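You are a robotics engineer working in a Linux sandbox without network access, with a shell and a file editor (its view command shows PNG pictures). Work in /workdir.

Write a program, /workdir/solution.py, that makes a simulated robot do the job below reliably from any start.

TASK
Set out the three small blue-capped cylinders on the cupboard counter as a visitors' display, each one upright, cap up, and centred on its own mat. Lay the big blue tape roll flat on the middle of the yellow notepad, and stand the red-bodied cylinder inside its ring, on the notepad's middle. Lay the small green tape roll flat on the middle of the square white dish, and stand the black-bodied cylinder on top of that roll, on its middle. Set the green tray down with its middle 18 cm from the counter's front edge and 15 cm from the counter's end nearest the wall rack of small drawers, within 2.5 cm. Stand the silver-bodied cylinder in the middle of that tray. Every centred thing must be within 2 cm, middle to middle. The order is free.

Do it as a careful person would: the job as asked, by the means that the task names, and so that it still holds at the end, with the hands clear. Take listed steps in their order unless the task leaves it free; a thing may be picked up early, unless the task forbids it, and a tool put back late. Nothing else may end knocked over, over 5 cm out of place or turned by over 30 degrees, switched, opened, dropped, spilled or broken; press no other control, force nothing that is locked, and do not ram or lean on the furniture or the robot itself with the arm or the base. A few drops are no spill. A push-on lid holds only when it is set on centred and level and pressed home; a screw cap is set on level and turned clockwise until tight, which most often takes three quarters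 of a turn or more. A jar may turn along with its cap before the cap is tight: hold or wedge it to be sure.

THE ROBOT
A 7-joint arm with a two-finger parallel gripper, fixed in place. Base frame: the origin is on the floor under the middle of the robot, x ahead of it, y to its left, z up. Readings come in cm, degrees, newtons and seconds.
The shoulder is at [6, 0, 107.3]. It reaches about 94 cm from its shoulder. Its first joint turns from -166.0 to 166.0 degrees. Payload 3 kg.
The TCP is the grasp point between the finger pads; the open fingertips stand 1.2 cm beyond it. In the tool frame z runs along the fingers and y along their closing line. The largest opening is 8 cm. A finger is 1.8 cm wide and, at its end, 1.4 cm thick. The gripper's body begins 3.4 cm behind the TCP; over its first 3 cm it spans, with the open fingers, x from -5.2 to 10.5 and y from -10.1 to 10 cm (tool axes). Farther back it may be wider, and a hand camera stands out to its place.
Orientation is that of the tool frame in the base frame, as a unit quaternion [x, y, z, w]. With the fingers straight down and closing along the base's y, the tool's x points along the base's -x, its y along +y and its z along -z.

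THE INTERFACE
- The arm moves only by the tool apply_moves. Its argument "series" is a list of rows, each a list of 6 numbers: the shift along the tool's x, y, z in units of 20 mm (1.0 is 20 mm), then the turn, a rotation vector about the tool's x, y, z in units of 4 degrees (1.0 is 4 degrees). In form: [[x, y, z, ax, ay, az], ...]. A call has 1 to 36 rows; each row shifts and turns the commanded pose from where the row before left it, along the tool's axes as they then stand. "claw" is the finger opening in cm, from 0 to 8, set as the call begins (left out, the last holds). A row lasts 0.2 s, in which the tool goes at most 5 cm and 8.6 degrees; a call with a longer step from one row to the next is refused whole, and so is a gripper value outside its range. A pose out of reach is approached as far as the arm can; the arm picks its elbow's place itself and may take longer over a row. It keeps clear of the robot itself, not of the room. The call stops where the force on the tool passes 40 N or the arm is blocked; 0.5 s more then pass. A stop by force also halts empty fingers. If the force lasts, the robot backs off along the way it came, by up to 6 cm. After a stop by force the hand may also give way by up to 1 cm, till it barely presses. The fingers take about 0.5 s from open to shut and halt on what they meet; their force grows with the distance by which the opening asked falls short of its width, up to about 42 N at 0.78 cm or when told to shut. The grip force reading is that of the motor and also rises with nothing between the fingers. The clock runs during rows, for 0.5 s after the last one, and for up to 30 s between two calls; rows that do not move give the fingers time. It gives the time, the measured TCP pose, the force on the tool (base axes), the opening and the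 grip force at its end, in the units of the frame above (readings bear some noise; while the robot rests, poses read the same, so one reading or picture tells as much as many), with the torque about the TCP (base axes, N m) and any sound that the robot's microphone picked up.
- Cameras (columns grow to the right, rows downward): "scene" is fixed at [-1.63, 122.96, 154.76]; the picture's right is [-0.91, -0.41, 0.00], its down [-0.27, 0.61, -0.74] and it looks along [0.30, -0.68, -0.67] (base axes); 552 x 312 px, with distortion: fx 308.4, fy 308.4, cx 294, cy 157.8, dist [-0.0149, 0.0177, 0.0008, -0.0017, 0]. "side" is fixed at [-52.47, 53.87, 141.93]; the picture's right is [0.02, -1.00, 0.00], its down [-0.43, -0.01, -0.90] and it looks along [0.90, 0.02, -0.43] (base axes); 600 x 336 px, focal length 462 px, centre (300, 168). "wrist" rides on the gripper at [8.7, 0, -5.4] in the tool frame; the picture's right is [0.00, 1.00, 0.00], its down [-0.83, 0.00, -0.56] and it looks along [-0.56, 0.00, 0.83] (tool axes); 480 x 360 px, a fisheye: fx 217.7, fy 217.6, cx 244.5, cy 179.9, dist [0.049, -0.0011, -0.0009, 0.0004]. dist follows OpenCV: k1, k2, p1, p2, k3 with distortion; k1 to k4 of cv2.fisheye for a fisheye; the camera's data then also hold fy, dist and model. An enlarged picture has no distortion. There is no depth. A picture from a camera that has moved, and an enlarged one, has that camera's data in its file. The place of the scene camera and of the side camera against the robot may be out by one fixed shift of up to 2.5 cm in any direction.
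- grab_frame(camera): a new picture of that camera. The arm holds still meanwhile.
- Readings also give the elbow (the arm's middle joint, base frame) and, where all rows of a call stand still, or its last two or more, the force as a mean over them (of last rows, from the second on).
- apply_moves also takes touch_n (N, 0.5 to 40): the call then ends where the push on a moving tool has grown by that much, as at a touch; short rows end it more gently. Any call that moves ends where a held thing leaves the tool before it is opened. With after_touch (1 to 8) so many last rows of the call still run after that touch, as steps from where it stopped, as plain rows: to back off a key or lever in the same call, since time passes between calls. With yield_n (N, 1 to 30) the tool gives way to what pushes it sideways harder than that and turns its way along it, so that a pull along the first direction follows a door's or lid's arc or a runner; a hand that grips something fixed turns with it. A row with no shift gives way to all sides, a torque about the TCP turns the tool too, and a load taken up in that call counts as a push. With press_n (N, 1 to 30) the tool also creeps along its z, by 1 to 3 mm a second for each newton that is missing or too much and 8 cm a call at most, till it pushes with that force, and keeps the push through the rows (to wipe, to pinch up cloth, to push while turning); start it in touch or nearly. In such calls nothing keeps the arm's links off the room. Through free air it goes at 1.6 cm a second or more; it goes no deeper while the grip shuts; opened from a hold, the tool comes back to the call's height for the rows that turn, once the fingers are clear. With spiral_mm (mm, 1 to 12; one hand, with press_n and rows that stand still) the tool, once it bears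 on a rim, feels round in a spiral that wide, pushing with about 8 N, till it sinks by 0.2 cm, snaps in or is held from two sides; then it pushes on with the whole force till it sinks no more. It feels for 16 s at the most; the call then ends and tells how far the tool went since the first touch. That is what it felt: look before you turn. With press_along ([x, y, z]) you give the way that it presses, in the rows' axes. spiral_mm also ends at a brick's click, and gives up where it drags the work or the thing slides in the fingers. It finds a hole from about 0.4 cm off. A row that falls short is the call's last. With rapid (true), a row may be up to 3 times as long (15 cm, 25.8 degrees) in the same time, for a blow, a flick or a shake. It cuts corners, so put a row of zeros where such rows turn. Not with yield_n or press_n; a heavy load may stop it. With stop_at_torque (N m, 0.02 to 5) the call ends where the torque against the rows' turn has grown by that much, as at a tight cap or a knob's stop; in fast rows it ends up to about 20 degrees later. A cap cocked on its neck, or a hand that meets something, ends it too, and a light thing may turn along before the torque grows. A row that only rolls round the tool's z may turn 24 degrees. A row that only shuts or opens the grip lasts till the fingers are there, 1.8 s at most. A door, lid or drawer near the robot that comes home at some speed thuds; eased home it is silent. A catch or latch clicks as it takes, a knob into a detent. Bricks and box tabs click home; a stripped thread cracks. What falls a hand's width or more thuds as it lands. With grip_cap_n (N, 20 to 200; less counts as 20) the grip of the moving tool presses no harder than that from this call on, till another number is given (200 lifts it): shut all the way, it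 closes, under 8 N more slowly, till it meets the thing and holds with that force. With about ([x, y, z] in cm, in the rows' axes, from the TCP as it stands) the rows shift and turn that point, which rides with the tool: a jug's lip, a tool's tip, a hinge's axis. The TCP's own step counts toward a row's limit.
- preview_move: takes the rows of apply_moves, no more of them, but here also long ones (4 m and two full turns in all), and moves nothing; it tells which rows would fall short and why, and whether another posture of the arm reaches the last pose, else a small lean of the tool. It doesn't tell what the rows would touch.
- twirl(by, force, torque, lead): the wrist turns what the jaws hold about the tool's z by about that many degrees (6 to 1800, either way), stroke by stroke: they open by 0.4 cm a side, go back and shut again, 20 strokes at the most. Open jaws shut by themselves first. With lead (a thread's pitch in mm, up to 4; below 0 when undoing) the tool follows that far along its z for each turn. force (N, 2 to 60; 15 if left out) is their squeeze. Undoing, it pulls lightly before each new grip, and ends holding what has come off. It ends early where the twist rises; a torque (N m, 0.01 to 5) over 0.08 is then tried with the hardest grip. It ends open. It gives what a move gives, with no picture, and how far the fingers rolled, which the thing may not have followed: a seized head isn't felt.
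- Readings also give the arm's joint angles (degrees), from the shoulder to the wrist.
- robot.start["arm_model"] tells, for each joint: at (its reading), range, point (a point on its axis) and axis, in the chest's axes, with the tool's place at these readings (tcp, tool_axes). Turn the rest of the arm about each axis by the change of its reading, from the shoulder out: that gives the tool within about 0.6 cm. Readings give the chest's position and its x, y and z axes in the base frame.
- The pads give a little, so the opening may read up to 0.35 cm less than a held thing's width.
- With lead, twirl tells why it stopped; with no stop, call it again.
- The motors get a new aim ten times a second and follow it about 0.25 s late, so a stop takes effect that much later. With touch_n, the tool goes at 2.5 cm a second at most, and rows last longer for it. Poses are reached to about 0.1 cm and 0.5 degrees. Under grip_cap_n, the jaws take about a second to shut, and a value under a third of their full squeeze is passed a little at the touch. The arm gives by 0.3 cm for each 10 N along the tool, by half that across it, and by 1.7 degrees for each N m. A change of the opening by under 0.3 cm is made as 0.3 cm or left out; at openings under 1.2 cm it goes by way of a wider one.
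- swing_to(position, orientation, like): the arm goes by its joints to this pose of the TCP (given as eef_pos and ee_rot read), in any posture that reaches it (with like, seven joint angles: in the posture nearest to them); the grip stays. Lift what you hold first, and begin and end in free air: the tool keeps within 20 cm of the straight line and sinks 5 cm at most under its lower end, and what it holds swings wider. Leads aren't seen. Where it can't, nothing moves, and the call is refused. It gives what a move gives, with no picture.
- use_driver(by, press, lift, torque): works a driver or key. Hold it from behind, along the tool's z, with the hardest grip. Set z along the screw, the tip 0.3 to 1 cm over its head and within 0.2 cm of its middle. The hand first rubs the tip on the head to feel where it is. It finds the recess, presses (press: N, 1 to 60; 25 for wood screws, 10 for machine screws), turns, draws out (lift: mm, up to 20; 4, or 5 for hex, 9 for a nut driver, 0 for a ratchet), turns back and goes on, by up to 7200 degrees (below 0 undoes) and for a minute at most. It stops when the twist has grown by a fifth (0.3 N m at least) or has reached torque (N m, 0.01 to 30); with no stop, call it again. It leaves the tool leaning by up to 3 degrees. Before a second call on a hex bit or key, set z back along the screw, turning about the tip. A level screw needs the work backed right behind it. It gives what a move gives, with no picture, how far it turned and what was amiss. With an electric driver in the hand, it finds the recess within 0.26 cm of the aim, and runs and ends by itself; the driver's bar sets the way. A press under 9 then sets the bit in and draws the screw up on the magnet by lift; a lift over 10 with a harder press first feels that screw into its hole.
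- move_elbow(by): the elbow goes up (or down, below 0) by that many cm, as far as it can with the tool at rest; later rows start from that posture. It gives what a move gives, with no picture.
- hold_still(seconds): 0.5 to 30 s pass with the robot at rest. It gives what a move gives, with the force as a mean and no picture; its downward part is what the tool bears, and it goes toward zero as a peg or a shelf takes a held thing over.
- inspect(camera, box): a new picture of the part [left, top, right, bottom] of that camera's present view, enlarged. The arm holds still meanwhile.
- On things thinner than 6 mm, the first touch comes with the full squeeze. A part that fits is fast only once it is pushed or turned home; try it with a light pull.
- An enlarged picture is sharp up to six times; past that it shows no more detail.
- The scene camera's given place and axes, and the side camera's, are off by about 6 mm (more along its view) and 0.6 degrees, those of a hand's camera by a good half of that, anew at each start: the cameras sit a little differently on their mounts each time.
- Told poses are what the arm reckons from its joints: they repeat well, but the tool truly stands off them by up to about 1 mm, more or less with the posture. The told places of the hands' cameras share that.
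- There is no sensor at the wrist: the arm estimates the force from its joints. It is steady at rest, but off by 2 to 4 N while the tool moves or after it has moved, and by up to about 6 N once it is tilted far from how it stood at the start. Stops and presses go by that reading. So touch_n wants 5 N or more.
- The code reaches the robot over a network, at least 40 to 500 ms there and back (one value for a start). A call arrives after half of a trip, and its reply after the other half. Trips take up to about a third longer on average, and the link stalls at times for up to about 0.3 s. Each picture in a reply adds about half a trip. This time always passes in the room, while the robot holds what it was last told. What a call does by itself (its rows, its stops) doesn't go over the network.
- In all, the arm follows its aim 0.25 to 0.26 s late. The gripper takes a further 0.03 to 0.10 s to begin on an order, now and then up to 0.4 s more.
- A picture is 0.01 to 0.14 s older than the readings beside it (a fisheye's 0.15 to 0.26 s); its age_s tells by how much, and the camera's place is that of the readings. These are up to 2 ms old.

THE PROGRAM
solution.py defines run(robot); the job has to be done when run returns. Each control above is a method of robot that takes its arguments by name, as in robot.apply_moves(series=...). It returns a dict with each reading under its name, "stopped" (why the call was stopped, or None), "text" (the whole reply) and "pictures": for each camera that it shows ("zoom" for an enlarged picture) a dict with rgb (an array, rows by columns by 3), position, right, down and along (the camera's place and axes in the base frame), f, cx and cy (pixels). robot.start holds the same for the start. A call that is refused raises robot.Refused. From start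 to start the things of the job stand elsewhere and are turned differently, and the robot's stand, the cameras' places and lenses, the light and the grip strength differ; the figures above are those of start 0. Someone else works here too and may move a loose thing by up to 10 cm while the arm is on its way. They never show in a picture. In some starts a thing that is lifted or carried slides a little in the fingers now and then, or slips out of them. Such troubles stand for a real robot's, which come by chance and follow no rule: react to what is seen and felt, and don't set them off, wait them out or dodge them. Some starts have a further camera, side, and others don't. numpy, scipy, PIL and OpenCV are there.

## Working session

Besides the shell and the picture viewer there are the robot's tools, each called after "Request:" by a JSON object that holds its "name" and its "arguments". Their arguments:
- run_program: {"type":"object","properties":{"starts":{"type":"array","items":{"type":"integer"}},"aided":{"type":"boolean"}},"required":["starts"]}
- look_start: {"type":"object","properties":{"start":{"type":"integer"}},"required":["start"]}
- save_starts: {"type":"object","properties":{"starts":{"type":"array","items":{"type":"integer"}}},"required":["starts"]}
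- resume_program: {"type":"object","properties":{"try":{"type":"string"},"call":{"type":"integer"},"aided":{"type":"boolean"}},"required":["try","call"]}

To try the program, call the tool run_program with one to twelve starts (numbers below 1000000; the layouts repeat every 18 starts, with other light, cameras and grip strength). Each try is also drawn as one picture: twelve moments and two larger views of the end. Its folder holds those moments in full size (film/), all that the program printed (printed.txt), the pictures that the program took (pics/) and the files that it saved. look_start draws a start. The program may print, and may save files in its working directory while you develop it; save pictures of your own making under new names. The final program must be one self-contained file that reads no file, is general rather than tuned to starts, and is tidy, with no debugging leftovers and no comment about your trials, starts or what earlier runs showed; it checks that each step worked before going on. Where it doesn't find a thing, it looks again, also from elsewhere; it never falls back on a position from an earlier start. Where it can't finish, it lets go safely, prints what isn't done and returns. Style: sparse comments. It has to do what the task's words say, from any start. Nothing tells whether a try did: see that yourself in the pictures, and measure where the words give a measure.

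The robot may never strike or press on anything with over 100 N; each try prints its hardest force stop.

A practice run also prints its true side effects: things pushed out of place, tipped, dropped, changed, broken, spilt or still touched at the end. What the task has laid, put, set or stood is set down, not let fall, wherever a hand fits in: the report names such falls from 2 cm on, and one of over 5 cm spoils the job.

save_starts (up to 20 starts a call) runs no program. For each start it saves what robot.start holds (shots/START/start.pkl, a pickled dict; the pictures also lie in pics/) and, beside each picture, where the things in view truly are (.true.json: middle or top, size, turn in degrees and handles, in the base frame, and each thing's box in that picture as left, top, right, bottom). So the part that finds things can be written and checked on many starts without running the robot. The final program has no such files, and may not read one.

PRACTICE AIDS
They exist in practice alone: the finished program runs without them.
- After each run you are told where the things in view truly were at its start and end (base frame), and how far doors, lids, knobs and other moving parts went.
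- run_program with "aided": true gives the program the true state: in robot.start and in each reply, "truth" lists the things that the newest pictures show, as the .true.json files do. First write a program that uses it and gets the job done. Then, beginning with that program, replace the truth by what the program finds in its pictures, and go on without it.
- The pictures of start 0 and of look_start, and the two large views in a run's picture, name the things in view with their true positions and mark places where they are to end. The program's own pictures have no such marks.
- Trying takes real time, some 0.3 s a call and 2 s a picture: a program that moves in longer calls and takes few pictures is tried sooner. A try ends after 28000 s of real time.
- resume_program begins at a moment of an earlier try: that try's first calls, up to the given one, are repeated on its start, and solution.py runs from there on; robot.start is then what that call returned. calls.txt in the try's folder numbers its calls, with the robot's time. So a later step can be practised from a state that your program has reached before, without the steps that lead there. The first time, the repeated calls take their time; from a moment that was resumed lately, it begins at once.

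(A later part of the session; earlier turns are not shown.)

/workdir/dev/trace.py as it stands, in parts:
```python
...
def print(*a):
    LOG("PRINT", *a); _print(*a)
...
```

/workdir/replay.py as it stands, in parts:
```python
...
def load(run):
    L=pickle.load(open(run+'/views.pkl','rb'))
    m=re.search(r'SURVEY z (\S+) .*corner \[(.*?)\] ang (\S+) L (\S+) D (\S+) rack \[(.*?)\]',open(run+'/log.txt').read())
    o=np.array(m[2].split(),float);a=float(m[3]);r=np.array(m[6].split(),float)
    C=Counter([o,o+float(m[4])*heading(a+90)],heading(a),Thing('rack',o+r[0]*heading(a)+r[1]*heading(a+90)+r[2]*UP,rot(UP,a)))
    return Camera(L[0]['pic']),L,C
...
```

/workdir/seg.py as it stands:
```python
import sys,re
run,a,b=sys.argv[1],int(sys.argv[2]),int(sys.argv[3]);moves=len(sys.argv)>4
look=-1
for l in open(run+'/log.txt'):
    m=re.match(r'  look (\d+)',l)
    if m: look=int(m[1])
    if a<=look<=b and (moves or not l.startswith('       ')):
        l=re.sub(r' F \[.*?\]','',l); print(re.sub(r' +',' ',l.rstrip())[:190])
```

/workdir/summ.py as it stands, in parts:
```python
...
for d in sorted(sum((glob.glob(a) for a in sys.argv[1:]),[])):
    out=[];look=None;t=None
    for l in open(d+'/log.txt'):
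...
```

Request:
{"name": "run_program", "arguments": {"starts": [108,109,110,111,112,113,114,115]}}

```text
start 108: the program crashed; ended at 62 s after 24 calls; force stops 0; side effects: insulating tape is still touched; picture: runs/013_start108/film.png
truly, at the start (base frame, cm): masking tape middle [11.3, 62.2, 90.7], turned -135.0 degrees; notepad middle [53.0, 67.2, 89.9], turned -45.0 degrees; finished large-bore cylinder middle [33.2, 48.8, 90.7], turned -135.0 degrees; insulating tape middle [48.0, 27.4, 90.4], turned 141.0 degrees; weighing dish top [15.8, 47.6, 89.8], turned 108.0 degrees; finished small-bore cylinder middle [25.5, 56.6, 90.7], turned -135.0 degrees; finished goods tray middle [66.6, 44.5, 90.2], turned -45.0 degrees; cupboard counter top [31.8, 53.0, 89.5], turned -135.0 degrees; finished large-bore cylinder middle [24.7, 41.7, 90.7], turned -135.0 degrees; finished goods tray top [66.6, 44.5, 89.8], turned -45.0 degrees; weighing dish middle [15.8, 47.6, 90.0], turned 108.0 degrees; cylinder cap middle [24.7, 41.7, 92.0], turned -135.0 degrees; cylinder cap middle [25.5, 56.6, 92.0], turned -135.0 degrees; sponge middle [2.1, 72.8, 91.1]; cylinder cap middle [33.2, 48.8, 92.0], turned -135.0 degrees
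truly, at the end (base frame, cm): masking tape middle [11.3, 62.2, 90.7], turned -135.0 degrees; notepad middle [53.0, 67.2, 89.9], turned -45.0 degrees; finished large-bore cylinder middle [33.2, 48.8, 90.7], turned -135.0 degrees; insulating tape middle [48.0, 27.3, 94.9], turned 141.0 degrees; weighing dish top [15.8, 47.6, 89.8], turned 108.0 degrees; finished small-bore cylinder middle [25.5, 56.6, 90.7], turned -135.0 degrees; finished goods tray middle [66.6, 44.5, 90.2], turned -45.0 degrees; cupboard counter top [31.8, 53.0, 89.5], turned -135.0 degrees; finished large-bore cylinder middle [24.7, 41.7, 90.7], turned -135.0 degrees; finished goods tray top [66.6, 44.5, 89.8], turned -45.0 degrees; batch card middle [35.4, 35.4, 89.7], its own corners [[28.2, 37.2, 89.5], [37.2, 28.2, 89.5], [42.5, 33.6, 89.5], [33.6, 42.5, 89.5]], 100% lying open; cylinder cap middle [33.2, 48.8, 92.0], turned -135.0 degrees; cylinder cap middle [24.7, 41.7, 92.0], turned -135.0 degrees; cylinder cap middle [25.5, 56.6, 92.0], turned -135.0 degrees; weighing dish middle [15.8, 47.6, 90.0], turned 108.0 degrees; rubber stamp middle [82.0, 45.3, 93.3], turned -135.0 degrees
truly, parts that move: bolts drawer slides from 0 (shut) to 105 (open) mm: 0 at the start, 0 to 0 on the way, 0 at the end; rework drawer slides from 0 (shut) to 105 (open) mm: 0 at the start, 0 to 0 on the way, 0 at the end
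Traceback (most recent call last):
  File "solution.py", line 1656, in run
    _run(robot)
    ~~~~^^^^^^^
  File "solution.py", line 1586, in run
    job.work()
    ~~~~~~~~^^
  File "solution.py", line 1574, in work
    self.advance(step)
    ~~~~~~~~~~~~^^^^^^
  File "solution.py", line 1529, in advance
    self.transfer(name, lambda: self.goal(name), "red" if name == "ring" else BASES[name])
    ~~~~~~~~~~~~~^^^^^^^^^^^^^^^^^^^^^^^^^^^^^^^^^^^^^^^^^^^^^^^^^^^^^^^^^^^^^^^^^^^^^^^^^
  File "solution.py", line 1611, in new
    r = old(self, *a, **k)
  File "solution.py", line 1501, in transfer
    thing = self.place(find_spot, target)
  File "solution.py", line 1459, in place
    spot = find_spot()
  File "solution.py", line 1529, in <lambda>
    self.transfer(name, lambda: self.goal(name), "red" if name == "ring" else BASES[name])
                                ~~~~~~~~~^^^^^^
  File "solution.py", line 1290, in goal
    base = self.things[BASES[name]]
           ~~~~~~~~~~~^^^^^^^^^^^^^
KeyError: 'dish'

start 109: the program ran to its end; ended at 287 s after 154 calls; force stops 0; side effects: none; picture: runs/013_start109/film.png
truly, at the start (base frame, cm): masking tape middle [-0.1, 57.9, 90.7], turned -57.0 degrees; notepad middle [46.0, 67.2, 89.9], turned -45.0 degrees; finished large-bore cylinder middle [26.2, 48.8, 90.7], turned -135.0 degrees; insulating tape middle [41.3, 26.0, 90.4], turned -117.0 degrees; weighing dish top [9.9, 49.5, 89.8], turned -135.0 degrees; finished small-bore cylinder middle [18.4, 56.6, 90.7], turned -135.0 degrees; finished goods tray middle [57.3, 44.5, 90.2], turned -45.0 degrees; cupboard counter top [24.7, 53.0, 89.5], turned -135.0 degrees; finished large-bore cylinder middle [17.7, 41.7, 90.7], turned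 -135.0 degrees; finished goods tray top [57.3, 44.5, 89.8], turned -45.0 degrees; batch card middle [28.3, 35.4, 89.7], its own corners [[21.1, 37.2, 89.5], [30.1, 28.2, 89.5], [35.5, 33.6, 89.5], [26.5, 42.5, 89.5]], 100% lying open; cylinder cap middle [17.7, 41.7, 92.0], turned -135.0 degrees; cylinder cap middle [26.2, 48.8, 92.0], turned -135.0 degrees
truly, at the end (base frame, cm): masking tape middle [45.2, 67.7, 91.5], turned -97.0 degrees; notepad middle [46.0, 67.2, 89.9], turned -45.0 degrees; finished large-bore cylinder middle [46.0, 67.1, 91.5], turned 37.0 degrees; insulating tape middle [9.9, 49.6, 90.7], turned -129.0 degrees; weighing dish top [9.9, 49.6, 89.8], turned -135.0 degrees; finished small-bore cylinder middle [10.0, 49.6, 92.9], turned -142.0 degrees; finished goods tray middle [44.5, 28.0, 90.2], turned -45.0 degrees; cupboard counter top [24.7, 53.0, 89.5], turned -135.0 degrees; finished large-bore cylinder middle [44.7, 27.8, 91.0], turned -128.0 degrees; finished goods tray top [44.5, 28.0, 89.8], turned -45.0 degrees; cylinder cap middle [44.7, 27.8, 92.3], turned -128.0 degrees; large piston middle [44.7, 27.8, 91.3], turned 172.0 degrees; batch card middle [28.3, 35.4, 89.7], its own corners [[21.1, 37.2, 89.5], [30.1, 28.2, 89.5], [35.5, 33.6, 89.5], [26.5, 42.5, 89.5]], 100% lying open; cylinder cap middle [10.0, 49.6, 94.2], turned -142.0 degrees; bolts drawer middle [65.7, 57.6, 114.1], slid to 0.0 (shut 0.0, open 10.5); weighing dish middle [9.9, 49.6, 90.0], turned -135.0 degrees
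truly, parts that move: rework drawer slides from 0 (shut) to 105 (open) mm: 0 at the start, 0 to 0 on the way, 0 at the end; bolts drawer slides from 0 (shut) to 105 (open) mm: 0 at the start, 0 to 0 on the way, 0 at the end; pistons drawer slides from 0 (shut) to 105 (open) mm: 0 at the start, 0 to 0 on the way, 0 at the end; springs drawer slides from 0 (shut) to 105 (open) mm: 0 at the start, 0 to 0 on the way, 0 at the end
Trying again: the green tray slipped out of the fingers.
The display is set out.

start 110: the program ran to its end; ended at 9 s after 6 calls; force stops 0; side effects: none; picture: runs/013_start110/film.png
truly, at the start (base frame, cm): masking tape middle [0.7, 58.7, 90.7], turned -135.0 degrees; notepad middle [39.2, 64.0, 89.9], turned -40.0 degrees; finished large-bore cylinder middle [22.6, 45.3, 90.7], turned -135.0 degrees; insulating tape middle [32.4, 39.9, 90.4], turned -132.0 degrees; weighing dish top [3.4, 43.7, 89.8], turned 126.0 degrees; finished small-bore cylinder middle [14.8, 53.0, 90.7], turned -135.0 degrees; finished goods tray middle [53.6, 43.1, 90.2], turned -45.0 degrees; cupboard counter top [21.2, 49.5, 89.5], turned -135.0 degrees; finished large-bore cylinder middle [14.1, 38.2, 90.7], turned -135.0 degrees; finished goods tray top [53.6, 43.1, 89.8], turned -45.0 degrees; weighing dish middle [3.4, 43.7, 90.0], turned 126.0 degrees; cylinder cap middle [14.1, 38.2, 92.0], turned -135.0 degrees; cylinder cap middle [14.8, 53.0, 92.0], turned -135.0 degrees; cylinder cap middle [22.6, 45.3, 92.0], turned -135.0 degrees; batch card middle [24.7, 31.8, 89.7], its own corners [[17.6, 33.6, 89.5], [26.5, 24.7, 89.5], [31.9, 30.0, 89.5], [22.9, 39.0, 89.5]], 100% lying open; sponge middle [-8.5, 69.3,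 91.1]
truly, at the end (base frame, cm): masking tape middle [0.7, 58.7, 90.7], turned -135.0 degrees; notepad middle [39.2, 64.0, 89.9], turned -40.0 degrees; finished large-bore cylinder middle [22.6, 45.3, 90.7], turned -135.0 degrees; insulating tape middle [32.4, 39.9, 90.4], turned -132.0 degrees; weighing dish top [3.4, 43.7, 89.8], turned 126.0 degrees; finished small-bore cylinder middle [14.8, 53.0, 90.7], turned -135.0 degrees; finished goods tray middle [53.6, 43.1, 90.2], turned -45.0 degrees; cupboard counter top [21.2, 49.5, 89.5], turned -135.0 degrees; finished large-bore cylinder middle [14.1, 38.2, 90.7], turned -135.0 degrees; finished goods tray top [53.6, 43.1, 89.8], turned -45.0 degrees; cylinder cap middle [14.1, 38.2, 92.0], turned -135.0 degrees; weighing dish middle [3.4, 43.7, 90.0], turned 126.0 degrees; cylinder cap middle [14.8, 53.0, 92.0], turned -135.0 degrees
Looking again: swing_to was refused: it found no way there; nothing moved.
Looking again: swing_to was refused: it found no way there; nothing moved.
Looking again: swing_to was refused: it found no way there; nothing moved.
Not in place: green tape roll, green tray, silver cylinder, red cylinder, blue tape roll, black cylinder.

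start 111: the program ran to its end; ended at 326 s after 142 calls; force stops 0; side effects: none; picture: runs/013_start111/film.png
truly, at the start (base frame, cm): masking tape middle [49.6, 35.7, 90.7], turned -88.0 degrees; notepad middle [77.6, 13.2, 89.9], turned -87.0 degrees; finished large-bore cylinder middle [53.0, 11.0, 90.7], turned 180.0 degrees; insulating tape middle [58.4, -5.5, 90.4], turned -87.0 degrees; weighing dish top [37.0, 29.9, 89.8], turned -101.0 degrees; finished small-bore cylinder middle [53.0, 22.0, 90.7], turned 180.0 degrees; finished goods tray middle [71.2, -16.0, 90.2], turned -90.0 degrees; cupboard counter top [55.0, 15.0, 89.5], turned 180.0 degrees; finished large-bore cylinder middle [42.0, 12.0, 90.7], turned 180.0 degrees; finished goods tray top [71.2, -16.0, 89.8], turned -90.0 degrees; weighing dish middle [37.0, 29.9, 90.0], turned -101.0 degrees; cylinder cap middle [53.0, 22.0, 92.0], turned 180.0 degrees; sponge middle [48.0, 50.0, 91.1]; cylinder cap middle [42.0, 12.0, 92.0], turned 180.0 degrees; cylinder cap middle [53.0, 11.0, 92.0], turned 180.0 degrees; microfibre cloth middle [73.1, 41.9, 89.8], its own corners [[56.6, 58.8, 89.8], [56.4, 26.5, 89.9], [88.7, 25.6, 89.8], [88.9, 57.9, 90.0]], 100% lying open
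truly, at the end (base frame, cm): masking tape middle [77.6, 14.2, 91.5], turned -120.0 degrees; notepad middle [77.6, 13.2, 89.9], turned -87.0 degrees; finished large-bore cylinder middle [77.7, 13.2, 91.5], turned -3.0 degrees; insulating tape middle [37.1, 29.9, 90.7], turned -97.0 degrees; weighing dish top [37.0, 29.9, 89.8], turned -101.0 degrees; finished small-bore cylinder middle [37.1, 29.9, 92.9], turned 169.0 degrees; finished goods tray middle [51.5, -16.6, 90.2], turned -90.0 degrees; cupboard counter top [55.0, 15.0, 89.5], turned 180.0 degrees; finished large-bore cylinder middle [51.3, -16.8, 91.0], turned -174.0 degrees; finished goods tray top [51.5, -16.6, 89.8], turned -90.0 degrees; cylinder cap middle [51.3, -16.8, 92.3], turned -174.0 degrees; large piston middle [51.3, -16.8, 91.3], turned 126.0 degrees; batch card middle [45.0, 0.0, 89.7], its own corners [[41.2, 6.3, 89.5], [41.2, -6.4, 89.5], [48.8, -6.4, 89.5], [48.8, 6.3, 89.5]], 100% lying open; bolts drawer middle [87.2, -10.7, 114.1], slid to 0.0 (shut 0.0, open 10.5); pistons drawer middle [87.2, -1.3, 114.1], slid to 0.0 (shut 0.0, open 10.5); rework drawer middle [87.1, -20.1, 114.1], slid to 0.0 (shut 0.0, open 10.5)
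truly, parts that move: bolts drawer slides from 0 (shut) to 105 (open) mm: 0 at the start, 0 to 0 on the way, 0 at the end; rework drawer slides from 0 (shut) to 105 (open) mm: 0 at the start, 0 to 0 on the way, 0 at the end; pistons drawer slides from 0 (shut) to 105 (open) mm: 0 at the start, 0 to 0 on the way, 0 at the end; springs drawer slides from 0 (shut) to 105 (open) mm: 0 at the start, 0 to 0 on the way, 0 at the end
The display is set out.

start 112: the program ran to its end; ended at 306 s after 167 calls; force stops 0; side effects: none; picture: runs/013_start112/film.png
truly, at the start (base frame, cm): masking tape middle [45.4, 41.1, 90.7], turned -10.0 degrees; notepad middle [78.6, 16.1, 89.9], turned -84.0 degrees; finished large-bore cylinder middle [53.0, 16.0, 90.7], turned 180.0 degrees; insulating tape middle [37.1, 4.1, 90.4], turned 5.0 degrees; weighing dish top [36.9, 25.4, 89.8], turned 100.0 degrees; finished small-bore cylinder middle [53.0, 27.0, 90.7], turned 180.0 degrees; finished goods tray middle [72.2, -9.8, 90.2], turned -90.0 degrees; cupboard counter top [55.0, 20.0, 89.5], turned 180.0 degrees; finished large-bore cylinder middle [42.0, 17.0, 90.7], turned 180.0 degrees; finished goods tray top [72.2, -9.8, 89.8], turned -90.0 degrees; batch card middle [45.0, 5.0, 89.7], its own corners [[41.2, 11.3, 89.5], [41.2, -1.4, 89.5], [48.8, -1.4, 89.5], [48.8, 11.3, 89.5]], 100% lying open; cylinder cap middle [53.0, 16.0, 92.0], turned 180.0 degrees; cylinder cap middle [42.0, 17.0, 92.0], turned 180.0 degrees; cylinder cap middle [53.0, 27.0, 92.0], turned 180.0 degrees; weighing dish middle [36.9, 25.4, 90.0], turned 100.0 degrees; pistons drawer middle [87.2, 3.7, 114.1], slid to 0.0 (shut 0.0, open 10.5)
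truly, at the end (base frame, cm): masking tape middle [78.4, 17.0, 91.5], turned -45.0 degrees; notepad middle [78.6, 16.1, 89.9], turned -84.0 degrees; finished large-bore cylinder middle [78.6, 16.0, 91.5], turned -8.0 degrees; insulating tape middle [37.1, 25.4, 90.7], turned 11.0 degrees; weighing dish top [36.9, 25.4, 89.8], turned 100.0 degrees; finished small-bore cylinder middle [37.1, 25.4, 92.9], turned 174.0 degrees; finished goods tray middle [51.4, -11.7, 90.2], turned -90.0 degrees; cupboard counter top [55.0, 20.0, 89.5], turned 180.0 degrees; finished large-bore cylinder middle [51.4, -12.0, 91.0], turned -174.0 degrees; finished goods tray top [51.4, -11.7, 89.8], turned -90.0 degrees; cylinder cap middle [51.4, -12.0, 92.3], turned -174.0 degrees; large piston middle [51.4, -12.0, 91.3], turned 126.0 degrees; batch card middle [45.0, 5.0, 89.7], its own corners [[41.2, 11.3, 89.5], [41.2, -1.4, 89.5], [48.8, -1.4, 89.5], [48.8, 11.3, 89.5]], 100% lying open; cylinder cap middle [37.1, 25.4, 94.2], turned 174.0 degrees; weighing dish middle [36.9, 25.4, 90.0], turned 100.0 degrees; bolts drawer middle [87.2, -5.7, 114.1], slid to 0.0 (shut 0.0, open 10.5)
truly, parts that move: pistons drawer slides from 0 (shut) to 105 (open) mm: 0 at the start, 0 to 0 on the way, 0 at the end; bolts drawer slides from 0 (shut) to 105 (open) mm: 0 at the start, 0 to 0 on the way, 0 at the end; rework drawer slides from 0 (shut) to 105 (open) mm: 0 at the start, 0 to 0 on the way, 0 at the end; right cupboard door turns from 0 (shut) to 115 (open) degrees: 0 at the start, 0 to 0 on the way, 0 at the end; springs drawer slides from 0 (shut) to 105 (open) mm: 0 at the start, 0 to 0 on the way, 0 at the end
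Trying again: there is no room to set the green tape roll down.
The display is set out.

start 113: the program ran to its end; ended at 310 s after 152 calls; force stops 0; side effects: none; picture: runs/013_start113/film.png
truly, at the start (base frame, cm): masking tape middle [7.8, 65.8, 90.7], turned -135.0 degrees; notepad middle [49.5, 70.7, 89.9], turned -45.0 degrees; finished large-bore cylinder middle [29.7, 52.3, 90.7], turned -135.0 degrees; insulating tape middle [52.7, 33.9, 90.4], turned -7.0 degrees; weighing dish top [15.3, 53.8, 89.8], turned -178.0 degrees; finished small-bore cylinder middle [21.9, 60.1, 90.7], turned -135.0 degrees; finished goods tray middle [60.8, 48.1, 90.2], turned -45.0 degrees; cupboard counter top [28.3, 56.6, 89.5], turned -135.0 degrees; finished large-bore cylinder middle [21.2, 45.3, 90.7], turned -135.0 degrees; finished goods tray top [60.8, 48.1, 89.8], turned -45.0 degrees; cylinder cap middle [21.2, 45.3, 92.0], turned -135.0 degrees; batch card middle [31.8, 38.9, 89.7], its own corners [[24.6, 40.7, 89.5], [33.6, 31.7, 89.5], [39.0, 37.1, 89.5], [30.0, 46.1, 89.5]], 100% lying open; weighing dish middle [15.3, 53.8, 90.0], turned -178.0 degrees; cylinder cap middle [29.7, 52.3, 92.0], turned -135.0 degrees; cylinder cap middle [21.9, 60.1, 92.0], turned -135.0 degrees
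truly, at the end (base frame, cm): masking tape middle [48.5, 71.2, 91.5], turned -151.0 degrees; notepad middle [49.5, 70.7, 89.9], turned -45.0 degrees; finished large-bore cylinder middle [49.5, 70.9, 91.5], turned 36.0 degrees; insulating tape middle [15.3, 54.0, 90.7], turned -12.0 degrees; weighing dish top [15.3, 53.9, 89.8], turned -178.0 degrees; finished small-bore cylinder middle [15.6, 53.8, 92.9], turned -160.0 degrees; finished goods tray middle [48.1, 31.5, 90.2], turned -45.0 degrees; cupboard counter top [28.3, 56.6, 89.5], turned -135.0 degrees; finished large-bore cylinder middle [48.3, 31.2, 91.0], turned -140.0 degrees; finished goods tray top [48.1, 31.5, 89.8], turned -45.0 degrees; cylinder cap middle [48.3, 31.2, 92.3], turned -140.0 degrees; large piston middle [48.2, 31.1, 91.3], turned 160.0 degrees; batch card middle [31.8, 38.9, 89.7], its own corners [[24.6, 40.7, 89.5], [33.6, 31.7, 89.5], [39.0, 37.1, 89.5], [30.0, 46.1, 89.5]], 100% lying open; cylinder cap middle [15.6, 53.8, 94.2], turned -160.0 degrees; weighing dish middle [15.3, 53.9, 90.0], turned -178.0 degrees
truly, parts that move: bolts drawer slides from 0 (shut) to 105 (open) mm: 0 at the start, 0 to 0 on the way, 0 at the end; rework drawer slides from 0 (shut) to 105 (open) mm: 0 at the start, 0 to 0 on the way, 0 at the end; pistons drawer slides from 0 (shut) to 105 (open) mm: 0 at the start, 0 to 0 on the way, 0 at the end; springs drawer slides from 0 (shut) to 105 (open) mm: 0 at the start, 0 to 0 on the way, 0 at the end
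Trying again: the green tape roll slipped out of the fingers.
The display is set out.

start 114: the program ran to its end; ended at 262 s after 141 calls; force stops 0; side effects: none; picture: runs/013_start114/film.png
truly, at the start (base frame, cm): masking tape middle [40.4, 46.7, 90.7], turned 175.0 degrees; notepad middle [75.0, 20.0, 89.9], turned -90.0 degrees; finished large-bore cylinder middle [48.0, 21.0, 90.7], turned 180.0 degrees; insulating tape middle [39.9, -6.5, 90.4], turned -74.0 degrees; weighing dish top [33.8, 33.7, 89.8], turned 96.0 degrees; finished small-bore cylinder middle [48.0, 32.0, 90.7], turned -180.0 degrees; finished goods tray middle [65.1, -2.8, 90.2], turned -90.0 degrees; cupboard counter top [50.0, 25.0, 89.5], turned -180.0 degrees; finished large-bore cylinder middle [37.0, 22.0, 90.7], turned -180.0 degrees; finished goods tray top [65.1, -2.8, 89.8], turned -90.0 degrees; rework drawer middle [82.2, -10.1, 114.1], slid to 0.0 (shut 0.0, open 10.5); batch card middle [40.0, 10.0, 89.7], its own corners [[36.2, 16.3, 89.5], [36.2, 3.7, 89.5], [43.8, 3.7, 89.5], [43.8, 16.3, 89.5]], 100% lying open; bolts drawer middle [82.2, -0.7, 114.1], slid to 0.0 (shut 0.0, open 10.5); rubber stamp middle [80.0, -16.0, 93.3], turned -180.0 degrees; pistons drawer middle [82.2, 8.7, 114.1], slid to 0.0 (shut 0.0, open 10.5); cylinder cap middle [48.0, 21.0, 92.0], turned 180.0 degrees
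truly, at the end (base frame, cm): masking tape middle [74.9, 21.1, 91.5], turned 138.0 degrees; notepad middle [75.0, 20.0, 89.9], turned -90.0 degrees; finished large-bore cylinder middle [75.1, 20.1, 91.5], turned -25.0 degrees; insulating tape middle [33.9, 33.8, 90.7], turned -73.0 degrees; weighing dish top [33.8, 33.7, 89.8], turned 96.0 degrees; finished small-bore cylinder middle [33.8, 33.8, 92.9], turned 178.0 degrees; finished goods tray middle [46.4, -6.7, 90.2], turned -90.0 degrees; cupboard counter top [50.0, 25.0, 89.5], turned -180.0 degrees; finished large-bore cylinder middle [46.4, -7.1, 91.0], turned 180.0 degrees; finished goods tray top [46.4, -6.7, 89.8], turned -90.0 degrees; cylinder cap middle [46.4, -7.1, 92.3], turned 180.0 degrees; large piston middle [46.4, -7.1, 91.3], turned 120.0 degrees; batch card middle [40.0, 10.0, 89.7], its own corners [[36.2, 16.3, 89.5], [36.2, 3.7, 89.5], [43.8, 3.7, 89.5], [43.8, 16.3, 89.5]], 100% lying open; bolts drawer middle [82.2, -0.7, 114.1], slid to 0.0 (shut 0.0, open 10.5); rework drawer middle [82.2, -10.1, 114.1], slid to 0.0 (shut 0.0, open 10.5); pistons drawer middle [82.2, 8.7, 114.1], slid to 0.0 (shut 0.0, open 10.5)
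truly, parts that move: rework drawer slides from 0 (shut) to 105 (open) mm: 0 at the start, 0 to 0 on the way, 0 at the end; bolts drawer slides from 0 (shut) to 105 (open) mm: 0 at the start, 0 to 0 on the way, 0 at the end; pistons drawer slides from 0 (shut) to 105 (open) mm: 0 at the start, 0 to 0 on the way, 0 at the end; springs drawer slides from 0 (shut) to 105 (open) mm: 0 at the start, 0 to 0 on the way, 0 at the end
The display is set out.

start 115: the program ran to its end; ended at 14 s after 6 calls; force stops 0; side effects: none; picture: runs/013_start115/film.png
truly, at the start (base frame, cm): masking tape middle [1.3, 59.5, 90.7], turned 130.0 degrees; notepad middle [45.9, 67.2, 89.9], turned -45.0 degrees; finished large-bore cylinder middle [26.2, 48.8, 90.7], turned -135.0 degrees; insulating tape middle [42.3, 37.9, 90.4], turned -116.0 degrees; weighing dish top [10.6, 46.7, 89.8], turned 113.0 degrees; finished small-bore cylinder middle [18.4, 56.6, 90.7], turned -135.0 degrees; finished goods tray middle [57.1, 42.0, 90.2], turned -45.0 degrees; cupboard counter top [24.7, 53.0, 89.5], turned -135.0 degrees; finished large-bore cylinder middle [17.7, 41.7, 90.7], turned -135.0 degrees; finished goods tray top [57.1, 42.0, 89.8], turned -45.0 degrees; weighing dish middle [10.6, 46.7, 90.0], turned 113.0 degrees; sponge middle [-5.0, 72.8, 91.1]; cylinder cap middle [17.7, 41.7, 92.0], turned -135.0 degrees; cylinder cap middle [18.4, 56.6, 92.0], turned -135.0 degrees; cylinder cap middle [26.2, 48.8, 92.0], turned -135.0 degrees
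truly, at the end (base frame, cm): masking tape middle [1.3, 59.5, 90.7], turned 130.0 degrees; notepad middle [45.9, 67.2, 89.9], turned -45.0 degrees; finished large-bore cylinder middle [26.2, 48.8, 90.7], turned -135.0 degrees; insulating tape middle [42.3, 37.9, 90.4], turned -116.0 degrees; weighing dish top [10.6, 46.7, 89.8], turned 113.0 degrees; finished small-bore cylinder middle [18.4, 56.6, 90.7], turned -135.0 degrees; finished goods tray middle [57.1, 42.0, 90.2], turned -45.0 degrees; cupboard counter top [24.7, 53.0, 89.5], turned -135.0 degrees; finished large-bore cylinder middle [17.7, 41.7, 90.7], turned -135.0 degrees; finished goods tray top [57.1, 42.0, 89.8], turned -45.0 degrees; weighing dish middle [10.6, 46.7, 90.0], turned 113.0 degrees; cylinder cap middle [17.7, 41.7, 92.0], turned -135.0 degrees
Looking again: the arm stopped: it fell short.
Looking again: the arm stopped: it fell short.
Looking again: the arm stopped: it fell short.
Not in place: green tape roll, green tray, silver cylinder, red cylinder, blue tape roll, black cylinder.
```

```bash
cd /workdir; python summ.py 'runs/013*' | cut -c1-400; for s in 110 115; do python seg.py runs/013_start$s -1 9 m | cut -c1-170; done; python seg.py runs/013_start108 6 20; python seg.py runs/013_start112 7 11; python - <<'E'
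import pickle,numpy as np
for s in range(18):
    d=pickle.load(open(f'shots/{s}/start.pkl','rb'));print(s,np.round(d['eef_pos']).astype(int),np.round(d['joint angles']).astype(int),end=' | ' if s%2==0 else '\n')
E
```

```text
013_start108 looks 9 t 61.3 | sw S z89.52 L91.8 D62.4 @7 LOSE dish Traceback (most recent call last): CPU 6.6
013_start109 looks 50 t 284.2 | sw S z89.55 L91.8 D62.4 roll=0.12 @15<the green tray slipped out of the fingers.> tray=0.80 silver=0.18 red=0.13 sw ring=0.91 black=0.22 I CPU 12.2
 apply 20 {'claw': 8} [ 1.73 33.73 130.32] yaw 97 tilt -5 gap 7.99 J [158 -52 -31 120 -28 102 32]
PRINT Looking again: swing_to was refused: it found no way there; nothing moved.
 apply 4 {'claw': 8} [ 1.74 33.73 130.31] yaw 97 tilt -5 gap 7.99 J [158 -53 -32 120 -29 102 32]
PRINT Looking again: swing_to was refused: it found no way there; nothing moved.
 apply 4 {'claw': 8} [ 1.73 33.74 130.31] yaw 98 tilt -5 gap 7.99 J [158 -53 -32 120 -29 103 32]
PRINT Looking again: swing_to was refused: it found no way there; nothing moved.
PRINT Not in place: green tape roll, green tray, silver cylinder, red cylinder, blue tape roll, black cylinder.
CPU 0.0
 apply 22 {'claw': 8} [ -5.32 34.97 126.99] yaw 89 tilt -4 gap 7.99 J [164 -47 -34 122 -27 96 46]
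 hold_ 0 {'seconds': 1.0} [ -5.32 34.96 126.99] yaw 89 tilt -4 gap 7.99 J [164 -47 -34 122 -27 96 46]
PRINT Looking again: the arm stopped: it fell short.
 apply 7 {'claw': 8} [ -5.32 34.96 126.99] yaw 89 tilt -4 gap 7.99 J [164 -47 -34 122 -27 96 46]
 hold_ 0 {'seconds': 1.0} [ -5.32 34.96 126.99] yaw 89 tilt -4 gap 7.99 J [164 -47 -34 122 -27 96 46]
PRINT Looking again: the arm stopped: it fell short.
 apply 7 {'claw': 8} [ -5.32 34.96 126.99] yaw 89 tilt -4 gap 7.99 J [164 -47 -34 122 -27 96 46]
 hold_ 0 {'seconds': 1.0} [ -5.32 34.96 126.99] yaw 89 tilt -4 gap 7.99 J [164 -47 -34 122 -27 96 46]
PRINT Looking again: the arm stopped: it fell short.
PRINT Not in place: green tape roll, green tray, silver cylinder, red cylinder, blue tape roll, black cylinder.
CPU 0.0
 look 6 t 42.2
 fit dish [ 6.58 53.48 0. ] -> [ 6.8 54.23 0. ] shown 0.59 agree 0.33 spread 0.07 misfit 0.35
 fit dish [ 6.58 53.48 0. ] -> [ 6.84 54.34 0. ] shown 0.60 agree 0.33 spread 0.07 misfit 0.49
 fit dish [ 6.58 53.48 0. ] -> [ 7.47 53.86 0. ] shown 0.59 agree 0.40 spread 0.07 misfit 1.27
 fit dish [14.63 56.46 0. ] -> [14.32 56.46 0. ] shown 0.50 agree 0.15 spread 5.00 misfit 1.11
 fit dish [14.63 56.46 0. ] -> [14.74 57.74 -0. ] shown 0.61 agree 0.12 spread 0.26 misfit 0.94
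 fit dish [14.63 56.46 0. ] -> [14.19 56.4 -0. ] shown 0.50 agree 0.17 spread 5.00 misfit 0.91
 fit dish [15.05 16.31 0. ] -> [14.17 16.13 -0. ] shown 0.42 agree 0.61 spread 0.09 misfit 1.38
 fit dish [15.05 16.31 0. ] -> [14.34 15.91 -0. ] shown 0.39 agree 0.77 spread 0.08 misfit 1.07
 fit dish [15.05 16.31 0. ] -> [14.49 16.12 -0. ] shown 0.51 agree 0.61 spread 0.08 misfit 1.21
 search dish True [14.34 15.91 -0. ]
SURVEY z 89.52 [ 0.15 0.02 -0.05 0.19 0.12 0. ] corner [48.82 5.23 89.52] ang 44.9 L 91.8 D 62.4 rack [53.7 25.12 21.8 ] {'pad': array([46.67, 40.96, 0. ]), 'tray': array([40.3 , 15.39, 0. ]
PLAN roll [15.05 16.31 0. ] -> [14.34 15.91 0.3 ] grip [0. 0. 2.4] yaw 198 open 8.0
 look 7 t 51.3
 fit dish [14.34 15.91 -0. ] -> [14.77 16.87 -0. ] shown 0.81 agree 0.32 spread 0.04 misfit 1.75
 LOSE dish
 fit dish [11.14 27.57 0. ] -> [11.34 27.13 -0. ] shown 0.60 agree 0.25 spread 0.18 misfit 0.98
 fit dish [11.14 27.57 0. ] -> [12.57 27.08 -0. ] shown 0.68 agree 0.25 spread 0.11 misfit 0.37
 fit dish [11.14 27.57 0. ] -> [11.33 27.18 -0. ] shown 0.56 agree 0.30 spread 0.18 misfit 0.92
 fit dish [ 3.71 26.5 0. ] -> [ 4.88 27.75 -0. ] shown 0.35 agree 0.25 spread 0.25 misfit 0.12
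 fit dish [ 3.71 26.5 0. ] -> [11.51 28.22 -0. ] shown 0.57 agree 0.25 spread 0.12 misfit 1.07
 fit dish [ 3.71 26.5 0. ] -> [ 4.9 27.06 -0. ] shown 0.42 agree 0.25 spread 0.26 misfit 0.53
 fit dish [ 3.72 21.83 0. ] -> [ 5.89 25.14 0. ] shown 0.49 agree 0.00 spread 4.92 misfit 3.00
 fit dish [ 3.72 21.83 0. ] -> [ 3.7 20.97 0. ] shown 0.75 agree 0.03 spread 5.00 misfit 1.18
 fit dish [ 3.72 21.83 0. ] -> [ 5.82 23.9 -0. ] shown 0.55 agree 0.09 spread 4.97 misfit 1.87
 fit dish [15.05 16.31 0. ] -> [14.7 16.37 -0. ] shown 0.89 agree 0.37 spread 0.03 misfit 2.06
 fit dish [15.05 16.31 0. ] -> [14.74 16.34 -0. ] shown 0.90 agree 0.39 spread 0.03 misfit 2.10
 fit dish [15.05 16.31 0. ] -> [14.64 16.31 -0. ] shown 0.86 agree 0.39 spread 0.04 misfit 1.91
 fit dish [15.05 16.31 0. ] -> [14.66 16.65 -0. ] shown 0.88 agree 0.37 spread 0.03 misfit 1.98
 fit dish [15.05 16.31 0. ] -> [14.8 16.62 -0. ] shown 0.86 agree 0.32 spread 0.03 misfit 1.77
 fit dish [15.05 16.31 0. ] -> [14.55 16.54 -0. ] shown 0.89 agree 0.34 spread 0.03 misfit 2.10
 search dish False
 look 8 t 54.1
 fit dish [10.71 27.15 0. ] -> [12.27 28.44 0. ] shown 0.38 agree 0.25 spread 0.21 misfit 1.56
 fit dish [10.71 27.15 0. ] -> [10.71 27.15 0. ] shown 0.34 agree 0.00 spread 5.00 misfit 3.00
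 fit dish [ 4.57 20.56 0. ] -> [ 5.13 20.98 -0. ] shown 0.61 agree 0.04 spread 0.99 misfit 1.35
 fit dish [ 4.57 20.56 0. ] -> [ 4.27 19.91 0. ] shown 0.50 agree 0.17 spread 5.00 misfit 0.72
 fit dish [ 4.57 20.56 0. ] -> [ 4.57 20.56 0. ] shown 0.46 agree 0.05 spread 5.00 misfit 1.97
 fit dish [15.01 16.28 0. ] -> [14.61 16.22 -0. ] shown 0.70 agree 0.44 spread 0.03 misfit 2.08
 fit dish [15.01 16.28 0. ] -> [14.52 16.2 -0. ] shown 0.70 agree 0.38 spread 0.03 misfit 2.06
 fit dish [15.01 16.28 0. ] -> [14.75 16.2 -0. ] shown 0.72 agree 0.25 spread 0.03 misfit 2.12
 fit dish [15.01 16.28 0. ] -> [14.85 16.69 -0. ] shown 0.69 agree 0.25 spread 0.03 misfit 2.08
 fit dish [15.01 16.28 0. ] -> [14.76 16.39 -0. ] shown 0.71 agree 0.28 spread 0.03 misfit 2.41
 fit dish [15.01 16.28 0. ] -> [14.77 16.74 -0. ] shown 0.68 agree 0.39 spread 0.03 misfit 1.95
 search dish False
 look 9 t 61.3
 load True roll [-0.01 0.01 2.43] axis [ 0. 0.01 -1. ]
 fit dish [19.44 11.68 0. ] -> [20.05 12.64 0. ] shown 1.00 agree 0.09 spread 0.13 misfit 1.71
 fit dish [19.44 11.68 0. ] -> [18.79 12.21 0. ] shown 1.00 agree 0.04 spread 0.24 misfit 1.54
 fit dish [19.44 11.68 0. ] -> [19.74 12.49 0. ] shown 1.00 agree 0.04 spread 0.62 misfit 1.47
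 fit dish [4.6 7.83 0. ] -> [4.6 7.83 0. ] shown 0.38 agree 0.00 spread 5.00 misfit 3.00
 fit dish [4.6 7.83 0. ] -> [4.6 7.83 0. ] shown 0.41 agree 0.00 spread 5.00 misfit 3.00
 fit dish [4.6 7.83 0. ] -> [ 4.67 7.79 -0. ] shown 0.34 agree 0.04 spread 5.00 misfit 0.06
 search dish False
Traceback (most recent call last):
 File "solution.py", line 1656, in run
 _run(robot)
 ~~~~^^^^^^^
 File "solution.py", line 1586, in run
 job.work()
 ~~~~~~~~^^
 File "solution.py", line 1574, in work
 self.advance(step)
 ~~~~~~~~~~~~^^^^^^
 File "solution.py", line 1529, in advance
 self.transfer(name, lambda: self.goal(name), "red" if name == "ring" else BASES[name])
 ~~~~~~~~~~~~~^^^^^^^^^^^^^^^^^^^^^^^^^^^^^^^^^^^^^^^^^^^^^^^^^^^^^^^^^^^^^^^^^^^^^^^^^
 File "solution.py", line 1611, in new
 r = old(self, *a, **k)
 File "solution.py", line 1501, in transfer
 thing = self.place(find_spot, target)
 File "solution.py", line 1459, in place
 spot = find_spot()
 File "solution.py", line 1529, in <lambda>
 self.transfer(name, lambda: self.goal(name), "red" if name == "ring" else BASES[name])
 File "solution.py", line 1290, in goal
 base = self.things[BASES[name]]
KeyError: 'dish'

CPU 6.6
 look 7 t 39.4
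 fit dish [ 3.22 51.75 0. ] -> [ 4.03 51.6 0. ] shown 1.00 agree 0.39 spread 0.04 misfit 1.78
 search dish True [ 3.51 51.48 0. ]
PLAN roll [ 3.7 30.09 0. ] -> [ 3.51 51.48 0.3 ] grip [0. 0. 2.1] yaw 52 open 8.0
 look 8 t 46.7
 look 9 t 48.7
 look 10 t 55.1
 load True roll [0.13 0.02 1.95] axis [-0.01 -0. -1. ]
PRINT Trying again: there is no room to set the green tape roll down.
 look 11 t 59.9
 load True roll [0.14 0.02 1.96] axis [-0.01 -0. -1. ]
0 [ 40   8 112] [ 12 -37   2 146   1  71  13] | 1 [  2  41 112] [ 64 -29  28 138  14  69  84]
2 [ 33  38 121] [ 52 -18   2 118   1  80  54] | 3 [ 38  26 116] [ 36 -27   2 132   1  75  38]
4 [ 36  10 113] [ 24 -44  -4 150  -3  74  22] | 5 [ 39  29 111] [ 41 -20   0 134   0  66  41]
6 [ 31  42 111] [ 60 -12   0 125   0  66  60] | 7 [ 45  24 112] [ 30 -17   1 129   0  67  31]
8 [ 28  48 113] [ 65  -5   0 116   0  69  65] | 9 [ 39  30 113] [ 42 -21   0 132   0  69  42]
10 [  8  54 112] [ 80  -3   8 116   0  68  88] | 11 [ -7  48 111] [ 44 -20  56 124  18  69  91]
12 [ 22  35 119] [  6 -46  42 130  29  88  37] | 13 [ 24  44 111] [ 68 -14   0 128   0  66  68]
14 [ 42  22 119] [ 29 -25   2 127   1  78  31] | 15 [  5  40 118] [ 65 -31  21 131  11  78  81]
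16 [ 40   9 119] [ 12 -38   2 136   1  81  14] | 17 [ 20  50 112] [ 73  -7   1 120   0  68  74]Traceback (most recent call last):
  File "/workdir/summ.py", line 11, in <module>
    elif l.startswith('PRINT') and 'set out' not in l: out.append('@%d<%s>'%(look,l[6:].replace('Trying again: ','')[:60]))
                                                                  ~~~~~~~~~^~~~~~~~~~~~~~~~~~~~~~~~~~~~~~~~~~~~~~~~~~~~~~~
TypeError: %d format: a real number is required, not NoneType
```

```bash
cd /workdir; sed -i "s/out=\[\];look=None/out=[];look=-1/" summ.py; cat > solution.py <<'E'
import numpy as np
def run(robot):
    def show(t,r): print(t,np.round(r["eef_pos"]).astype(int),np.round(r["joint angles"]).astype(int),np.round(r["elbow"]).astype(int),r.get("t"),r.get("stopped"))
    show("start",robot.start)
    for _ in range(2):
        r=robot.move_elbow(by=30);show("elbow",r)
    print(r["text"][:200].replace("\n"," | "))
E
```

```text
(no output)
```

Request:
{"name": "run_program", "arguments": {"starts": [115]}}

```text
start 115: the program ran to its end; ended at 2 s after 2 calls; force stops 0; side effects: none; picture: runs/014_start115/film.png
truly, at the start (base frame, cm): masking tape middle [1.3, 59.5, 90.7], turned 130.0 degrees; notepad middle [45.9, 67.2, 89.9], turned -45.0 degrees; finished large-bore cylinder middle [26.2, 48.8, 90.7], turned -135.0 degrees; insulating tape middle [42.3, 37.9, 90.4], turned -116.0 degrees; weighing dish top [10.6, 46.7, 89.8], turned 113.0 degrees; finished small-bore cylinder middle [18.4, 56.6, 90.7], turned -135.0 degrees; finished goods tray middle [57.1, 42.0, 90.2], turned -45.0 degrees; cupboard counter top [24.7, 53.0, 89.5], turned -135.0 degrees; finished large-bore cylinder middle [17.7,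 41.7, 90.7], turned -135.0 degrees; finished goods tray top [57.1, 42.0, 89.8], turned -45.0 degrees; weighing dish middle [10.6, 46.7, 90.0], turned 113.0 degrees; sponge middle [-5.0, 72.8, 91.1]; cylinder cap middle [17.7, 41.7, 92.0], turned -135.0 degrees; cylinder cap middle [18.4, 56.6, 92.0], turned -135.0 degrees; cylinder cap middle [26.2, 48.8, 92.0], turned -135.0 degrees
truly, at the end (base frame, cm): masking tape middle [1.3, 59.5, 90.7], turned 130.0 degrees; notepad middle [45.9, 67.2, 89.9], turned -45.0 degrees; finished large-bore cylinder middle [26.2, 48.8, 90.7], turned -135.0 degrees; insulating tape middle [42.3, 37.9, 90.4], turned -116.0 degrees; weighing dish top [10.6, 46.7, 89.8], turned 113.0 degrees; finished small-bore cylinder middle [18.4, 56.6, 90.7], turned -135.0 degrees; finished goods tray middle [57.1, 42.0, 90.2], turned -45.0 degrees; cupboard counter top [24.7, 53.0, 89.5], turned -135.0 degrees; finished large-bore cylinder middle [17.7, 41.7, 90.7], turned -135.0 degrees; finished goods tray top [57.1, 42.0, 89.8], turned -45.0 degrees; weighing dish middle [10.6, 46.7, 90.0], turned 113.0 degrees; sponge middle [-5.0, 72.8, 91.1]; cylinder cap middle [17.7, 41.7, 92.0], turned -135.0 degrees; cylinder cap middle [18.4, 56.6, 92.0], turned -135.0 degrees; cylinder cap middle [26.2, 48.8, 92.0], turned -135.0 degrees
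start [ -9  48 111] [ 61 -14  44 124  10  67 100] [  0   1 139] 0.0 None
elbow [ -9  48 111] [ 61 -14  44 124  10  67 100] [  0   1 139] 1.0 None
elbow [ -9  48 111] [ 61 -14  44 124  10  67 100] [  0   1 139] 2.1 None
t: 2.1 | eef_pos: [-9.44, 47.6, 110.97] | ee_rot: [0.001, 1.0, 0.0, 0.0] | contact_force: [0.0, 0.0, 0.0] | torque: [0.0, 0.0, 0.0] | finger_gap: 7.99 | grasp_force: 0.0 | joint angles: [61.4, -13.6, 43.5, 123.6, 1
```

Request:
{"name": "save_starts", "arguments": {"starts": [110,200,201,202,203,204,205,206,207,208,209,210,211,212,213,214,215,216,217,218]}}

```text
shots/110: start.pkl, pics/000_scene.true.json, pics/000_wrist.true.json, pics/000_side.true.json
shots/200: start.pkl, pics/000_scene.true.json, pics/000_wrist.true.json, pics/000_side.true.json
shots/201: start.pkl, pics/000_scene.true.json, pics/000_wrist.true.json, pics/000_side.true.json
shots/202: start.pkl, pics/000_scene.true.json, pics/000_wrist.true.json, pics/000_side.true.json
shots/203: start.pkl, pics/000_scene.true.json, pics/000_wrist.true.json, pics/000_side.true.json
shots/204: start.pkl, pics/000_scene.true.json, pics/000_wrist.true.json, pics/000_side.true.json
shots/205: start.pkl, pics/000_scene.true.json, pics/000_wrist.true.json, pics/000_side.true.json
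shots/206: start.pkl, pics/000_scene.true.json, pics/000_wrist.true.json, pics/000_side.true.json
shots/207: start.pkl, pics/000_scene.true.json, pics/000_wrist.true.json, pics/000_side.true.json
shots/208: start.pkl, pics/000_scene.true.json, pics/000_wrist.true.json, pics/000_side.true.json
shots/209: start.pkl, pics/000_scene.true.json, pics/000_wrist.true.json, pics/000_side.true.json
shots/210: start.pkl, pics/000_scene.true.json, pics/000_wrist.true.json, pics/000_side.true.json
shots/211: start.pkl, pics/000_scene.true.json, pics/000_wrist.true.json, pics/000_side.true.json
shots/212: start.pkl, pics/000_scene.true.json, pics/000_wrist.true.json, pics/000_side.true.json
shots/213: start.pkl, pics/000_scene.true.json, pics/000_wrist.true.json, pics/000_side.true.json
shots/214: start.pkl, pics/000_scene.true.json, pics/000_wrist.true.json, pics/000_side.true.json
shots/215: start.pkl, pics/000_scene.true.json, pics/000_wrist.true.json, pics/000_side.true.json
shots/216: start.pkl, pics/000_scene.true.json, pics/000_wrist.true.json, pics/000_side.true.json
shots/217: start.pkl, pics/000_scene.true.json, pics/000_wrist.true.json, pics/000_side.true.json
shots/218: start.pkl, pics/000_scene.true.json, pics/000_wrist.true.json, pics/000_side.true.json
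```

```bash
cd /workdir; python - <<'E'
import pickle,numpy as np,glob,json
for s in [110]+list(range(200,219)):
    d=pickle.load(open(f'shots/{s}/start.pkl','rb'));T=[]
    for f in glob.glob(f'shots/{s}/pics/*.true.json'):
        j=json.load(open(f));T+=j if isinstance(j,list) else j['things']
    c=[t for t in T if t['name']=='cupboard counter'][0]
    print(s,s%18,np.round(d['eef_pos']).astype(int).tolist(),np.round(d['joint angles']).astype(int).tolist(),'el',np.round(d['elbow']).astype(int).tolist(),'counter',c['top'],c['yaw'])
E
grep -m1 keys runs/013_start109/log.txt; python seg.py runs/013_start109 -1 3 m | cut -c1-120
```

```text
110 2 [1, 38, 114] [63, -37, 28, 139, 17, 75, 81] el [-4, -10, 137] counter [21.2, 49.5, 89.5] -135.0
200 2 [0, 42, 120] [56, -31, 34, 125, 17, 82, 84] el [-4, -6, 138] counter [21.2, 49.5, 89.5] -135.0
201 3 [38, 8, 119] [9, -42, 4, 139, 3, 83, 12] el [-9, -2, 136] counter [55.0, 15.0, 89.5] 180.0
202 4 [46, -8, 113] [-10, -26, -2, 136, -1, 70, -11] el [0, 1, 139] counter [55.0, 20.0, 89.5] 180.0
203 5 [49, 25, 115] [30, -11, 0, 120, 0, 72, 30] el [8, 1, 140] counter [28.3, 56.6, 89.5] -135.0
204 6 [24, 32, 118] [10, -46, 36, 135, 26, 86, 34] el [-13, 2, 134] counter [50.0, 25.0, 89.5] -180.0
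205 7 [36, 16, 114] [25, -39, 3, 144, 2, 75, 26] el [-6, -5, 137] counter [24.7, 53.0, 89.5] -135.0
206 8 [9, 42, 119] [69, -26, 14, 127, 6, 79, 80] el [2, -6, 139] counter [28.3, 56.6, 89.5] -135.0
207 9 [39, 27, 111] [39, -23, 1, 138, 0, 66, 39] el [2, -3, 140] counter [50.0, 20.0, 89.5] 180.0
208 10 [15, 35, 111] [74, -36, 1, 147, 1, 69, 75] el [3, -11, 138] counter [28.3, 56.6, 89.5] -135.0
209 11 [34, 24, 121] [35, -35, 4, 132, 2, 83, 38] el [-3, -6, 138] counter [28.3, 56.6, 89.5] -135.0
210 12 [28, 35, 114] [80, -28, -20, 135, -10, 71, 65] el [7, -8, 139] counter [24.7, 46.0, 89.5] -135.0
211 13 [32, 45, 116] [60, -7, 0, 114, 0, 74, 61] el [8, 4, 140] counter [28.3, 49.5, 89.5] -135.0
212 14 [36, 30, 120] [43, -24, 2, 124, 1, 80, 44] el [2, -3, 139] counter [55.0, 20.0, 89.5] 180.0
213 15 [-3, 48, 111] [32, -25, 62, 124, 23, 70, 83] el [-6, 1, 138] counter [21.2, 56.6, 89.5] -135.0
214 16 [24, 49, 115] [69, -7, 0, 115, 0, 72, 69] el [8, 4, 140] counter [50.0, 25.0, 89.5] 180.0
215 17 [38, 30, 114] [43, -21, 0, 131, 0, 70, 43] el [3, -2, 140] counter [28.3, 56.6, 89.5] -135.0
216 0 [48, 9, 119] [10, -23, 2, 125, 1, 78, 11] el [1, -1, 140] counter [31.8, 53.0, 89.5] -135.0
217 1 [7, 43, 111] [67, -23, 19, 135, 8, 67, 82] el [2, -3, 139] counter [24.7, 53.0, 89.5] -135.0
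218 2 [30, 38, 114] [56, -19, 1, 130, 0, 70, 57] el [4, -2, 140] counter [21.2, 49.5, 89.5] -135.0
keys ['stopped', 'text', 'taken', 'pictures']
 apply 12 {'claw': 8} [ 37.87 11.87 130.23] yaw 20 tilt -5 gap 8.0 J [ 24 -39 -2 122 -2 92 2]
keys ['stopped', 'text', 'taken', 'pictures']
 grab
 look 0 t 3.0
 apply 6 {'claw': 8} [ 34.7 16.27 131.42] yaw 29 tilt -6 gap 8.0 J [ 28 -41 1 121 1 94 -1]
 grab
 look 1 t 4.8
 apply 18 {'claw': 8} [ 6.03 32.94 131.21] yaw 90 tilt -6 gap 8.0 J [ 93 -41 -2 122 -1 93 2]
 grab
 look 2 t 10.1
 search pad True [46.07 67.84 88.81]
 fit tray [56.93 44.67 88.81] -> [57.44 44.99 88.81] shown 1.00 agree 0.93 spread 0.07 misfit 0.52
 search tray True [57.44 44.99 88.81]
 search ring True [-0.29 58.35 88.81]
 search roll True [41.47 26.23 88.81]
 search red True [26.08 49.42 88.81]
 search black True [18.26 56.77 88.81]
 search silver True [17.49 42.13 88.81]
 apply 10 {'claw': 8} [ 13.62 41.22 129.34] yaw 62 tilt -33 gap 8.0 J [ 80 -42 2 136 -11 56 24]
 grab
 look 3 t 14.5
 apply 17 {'claw': 8} [ 40.16 24.38 129.42] yaw 40 tilt -33 gap 8.0 J [ 64 -47 -20 136 -22 57 12]
 grab
```

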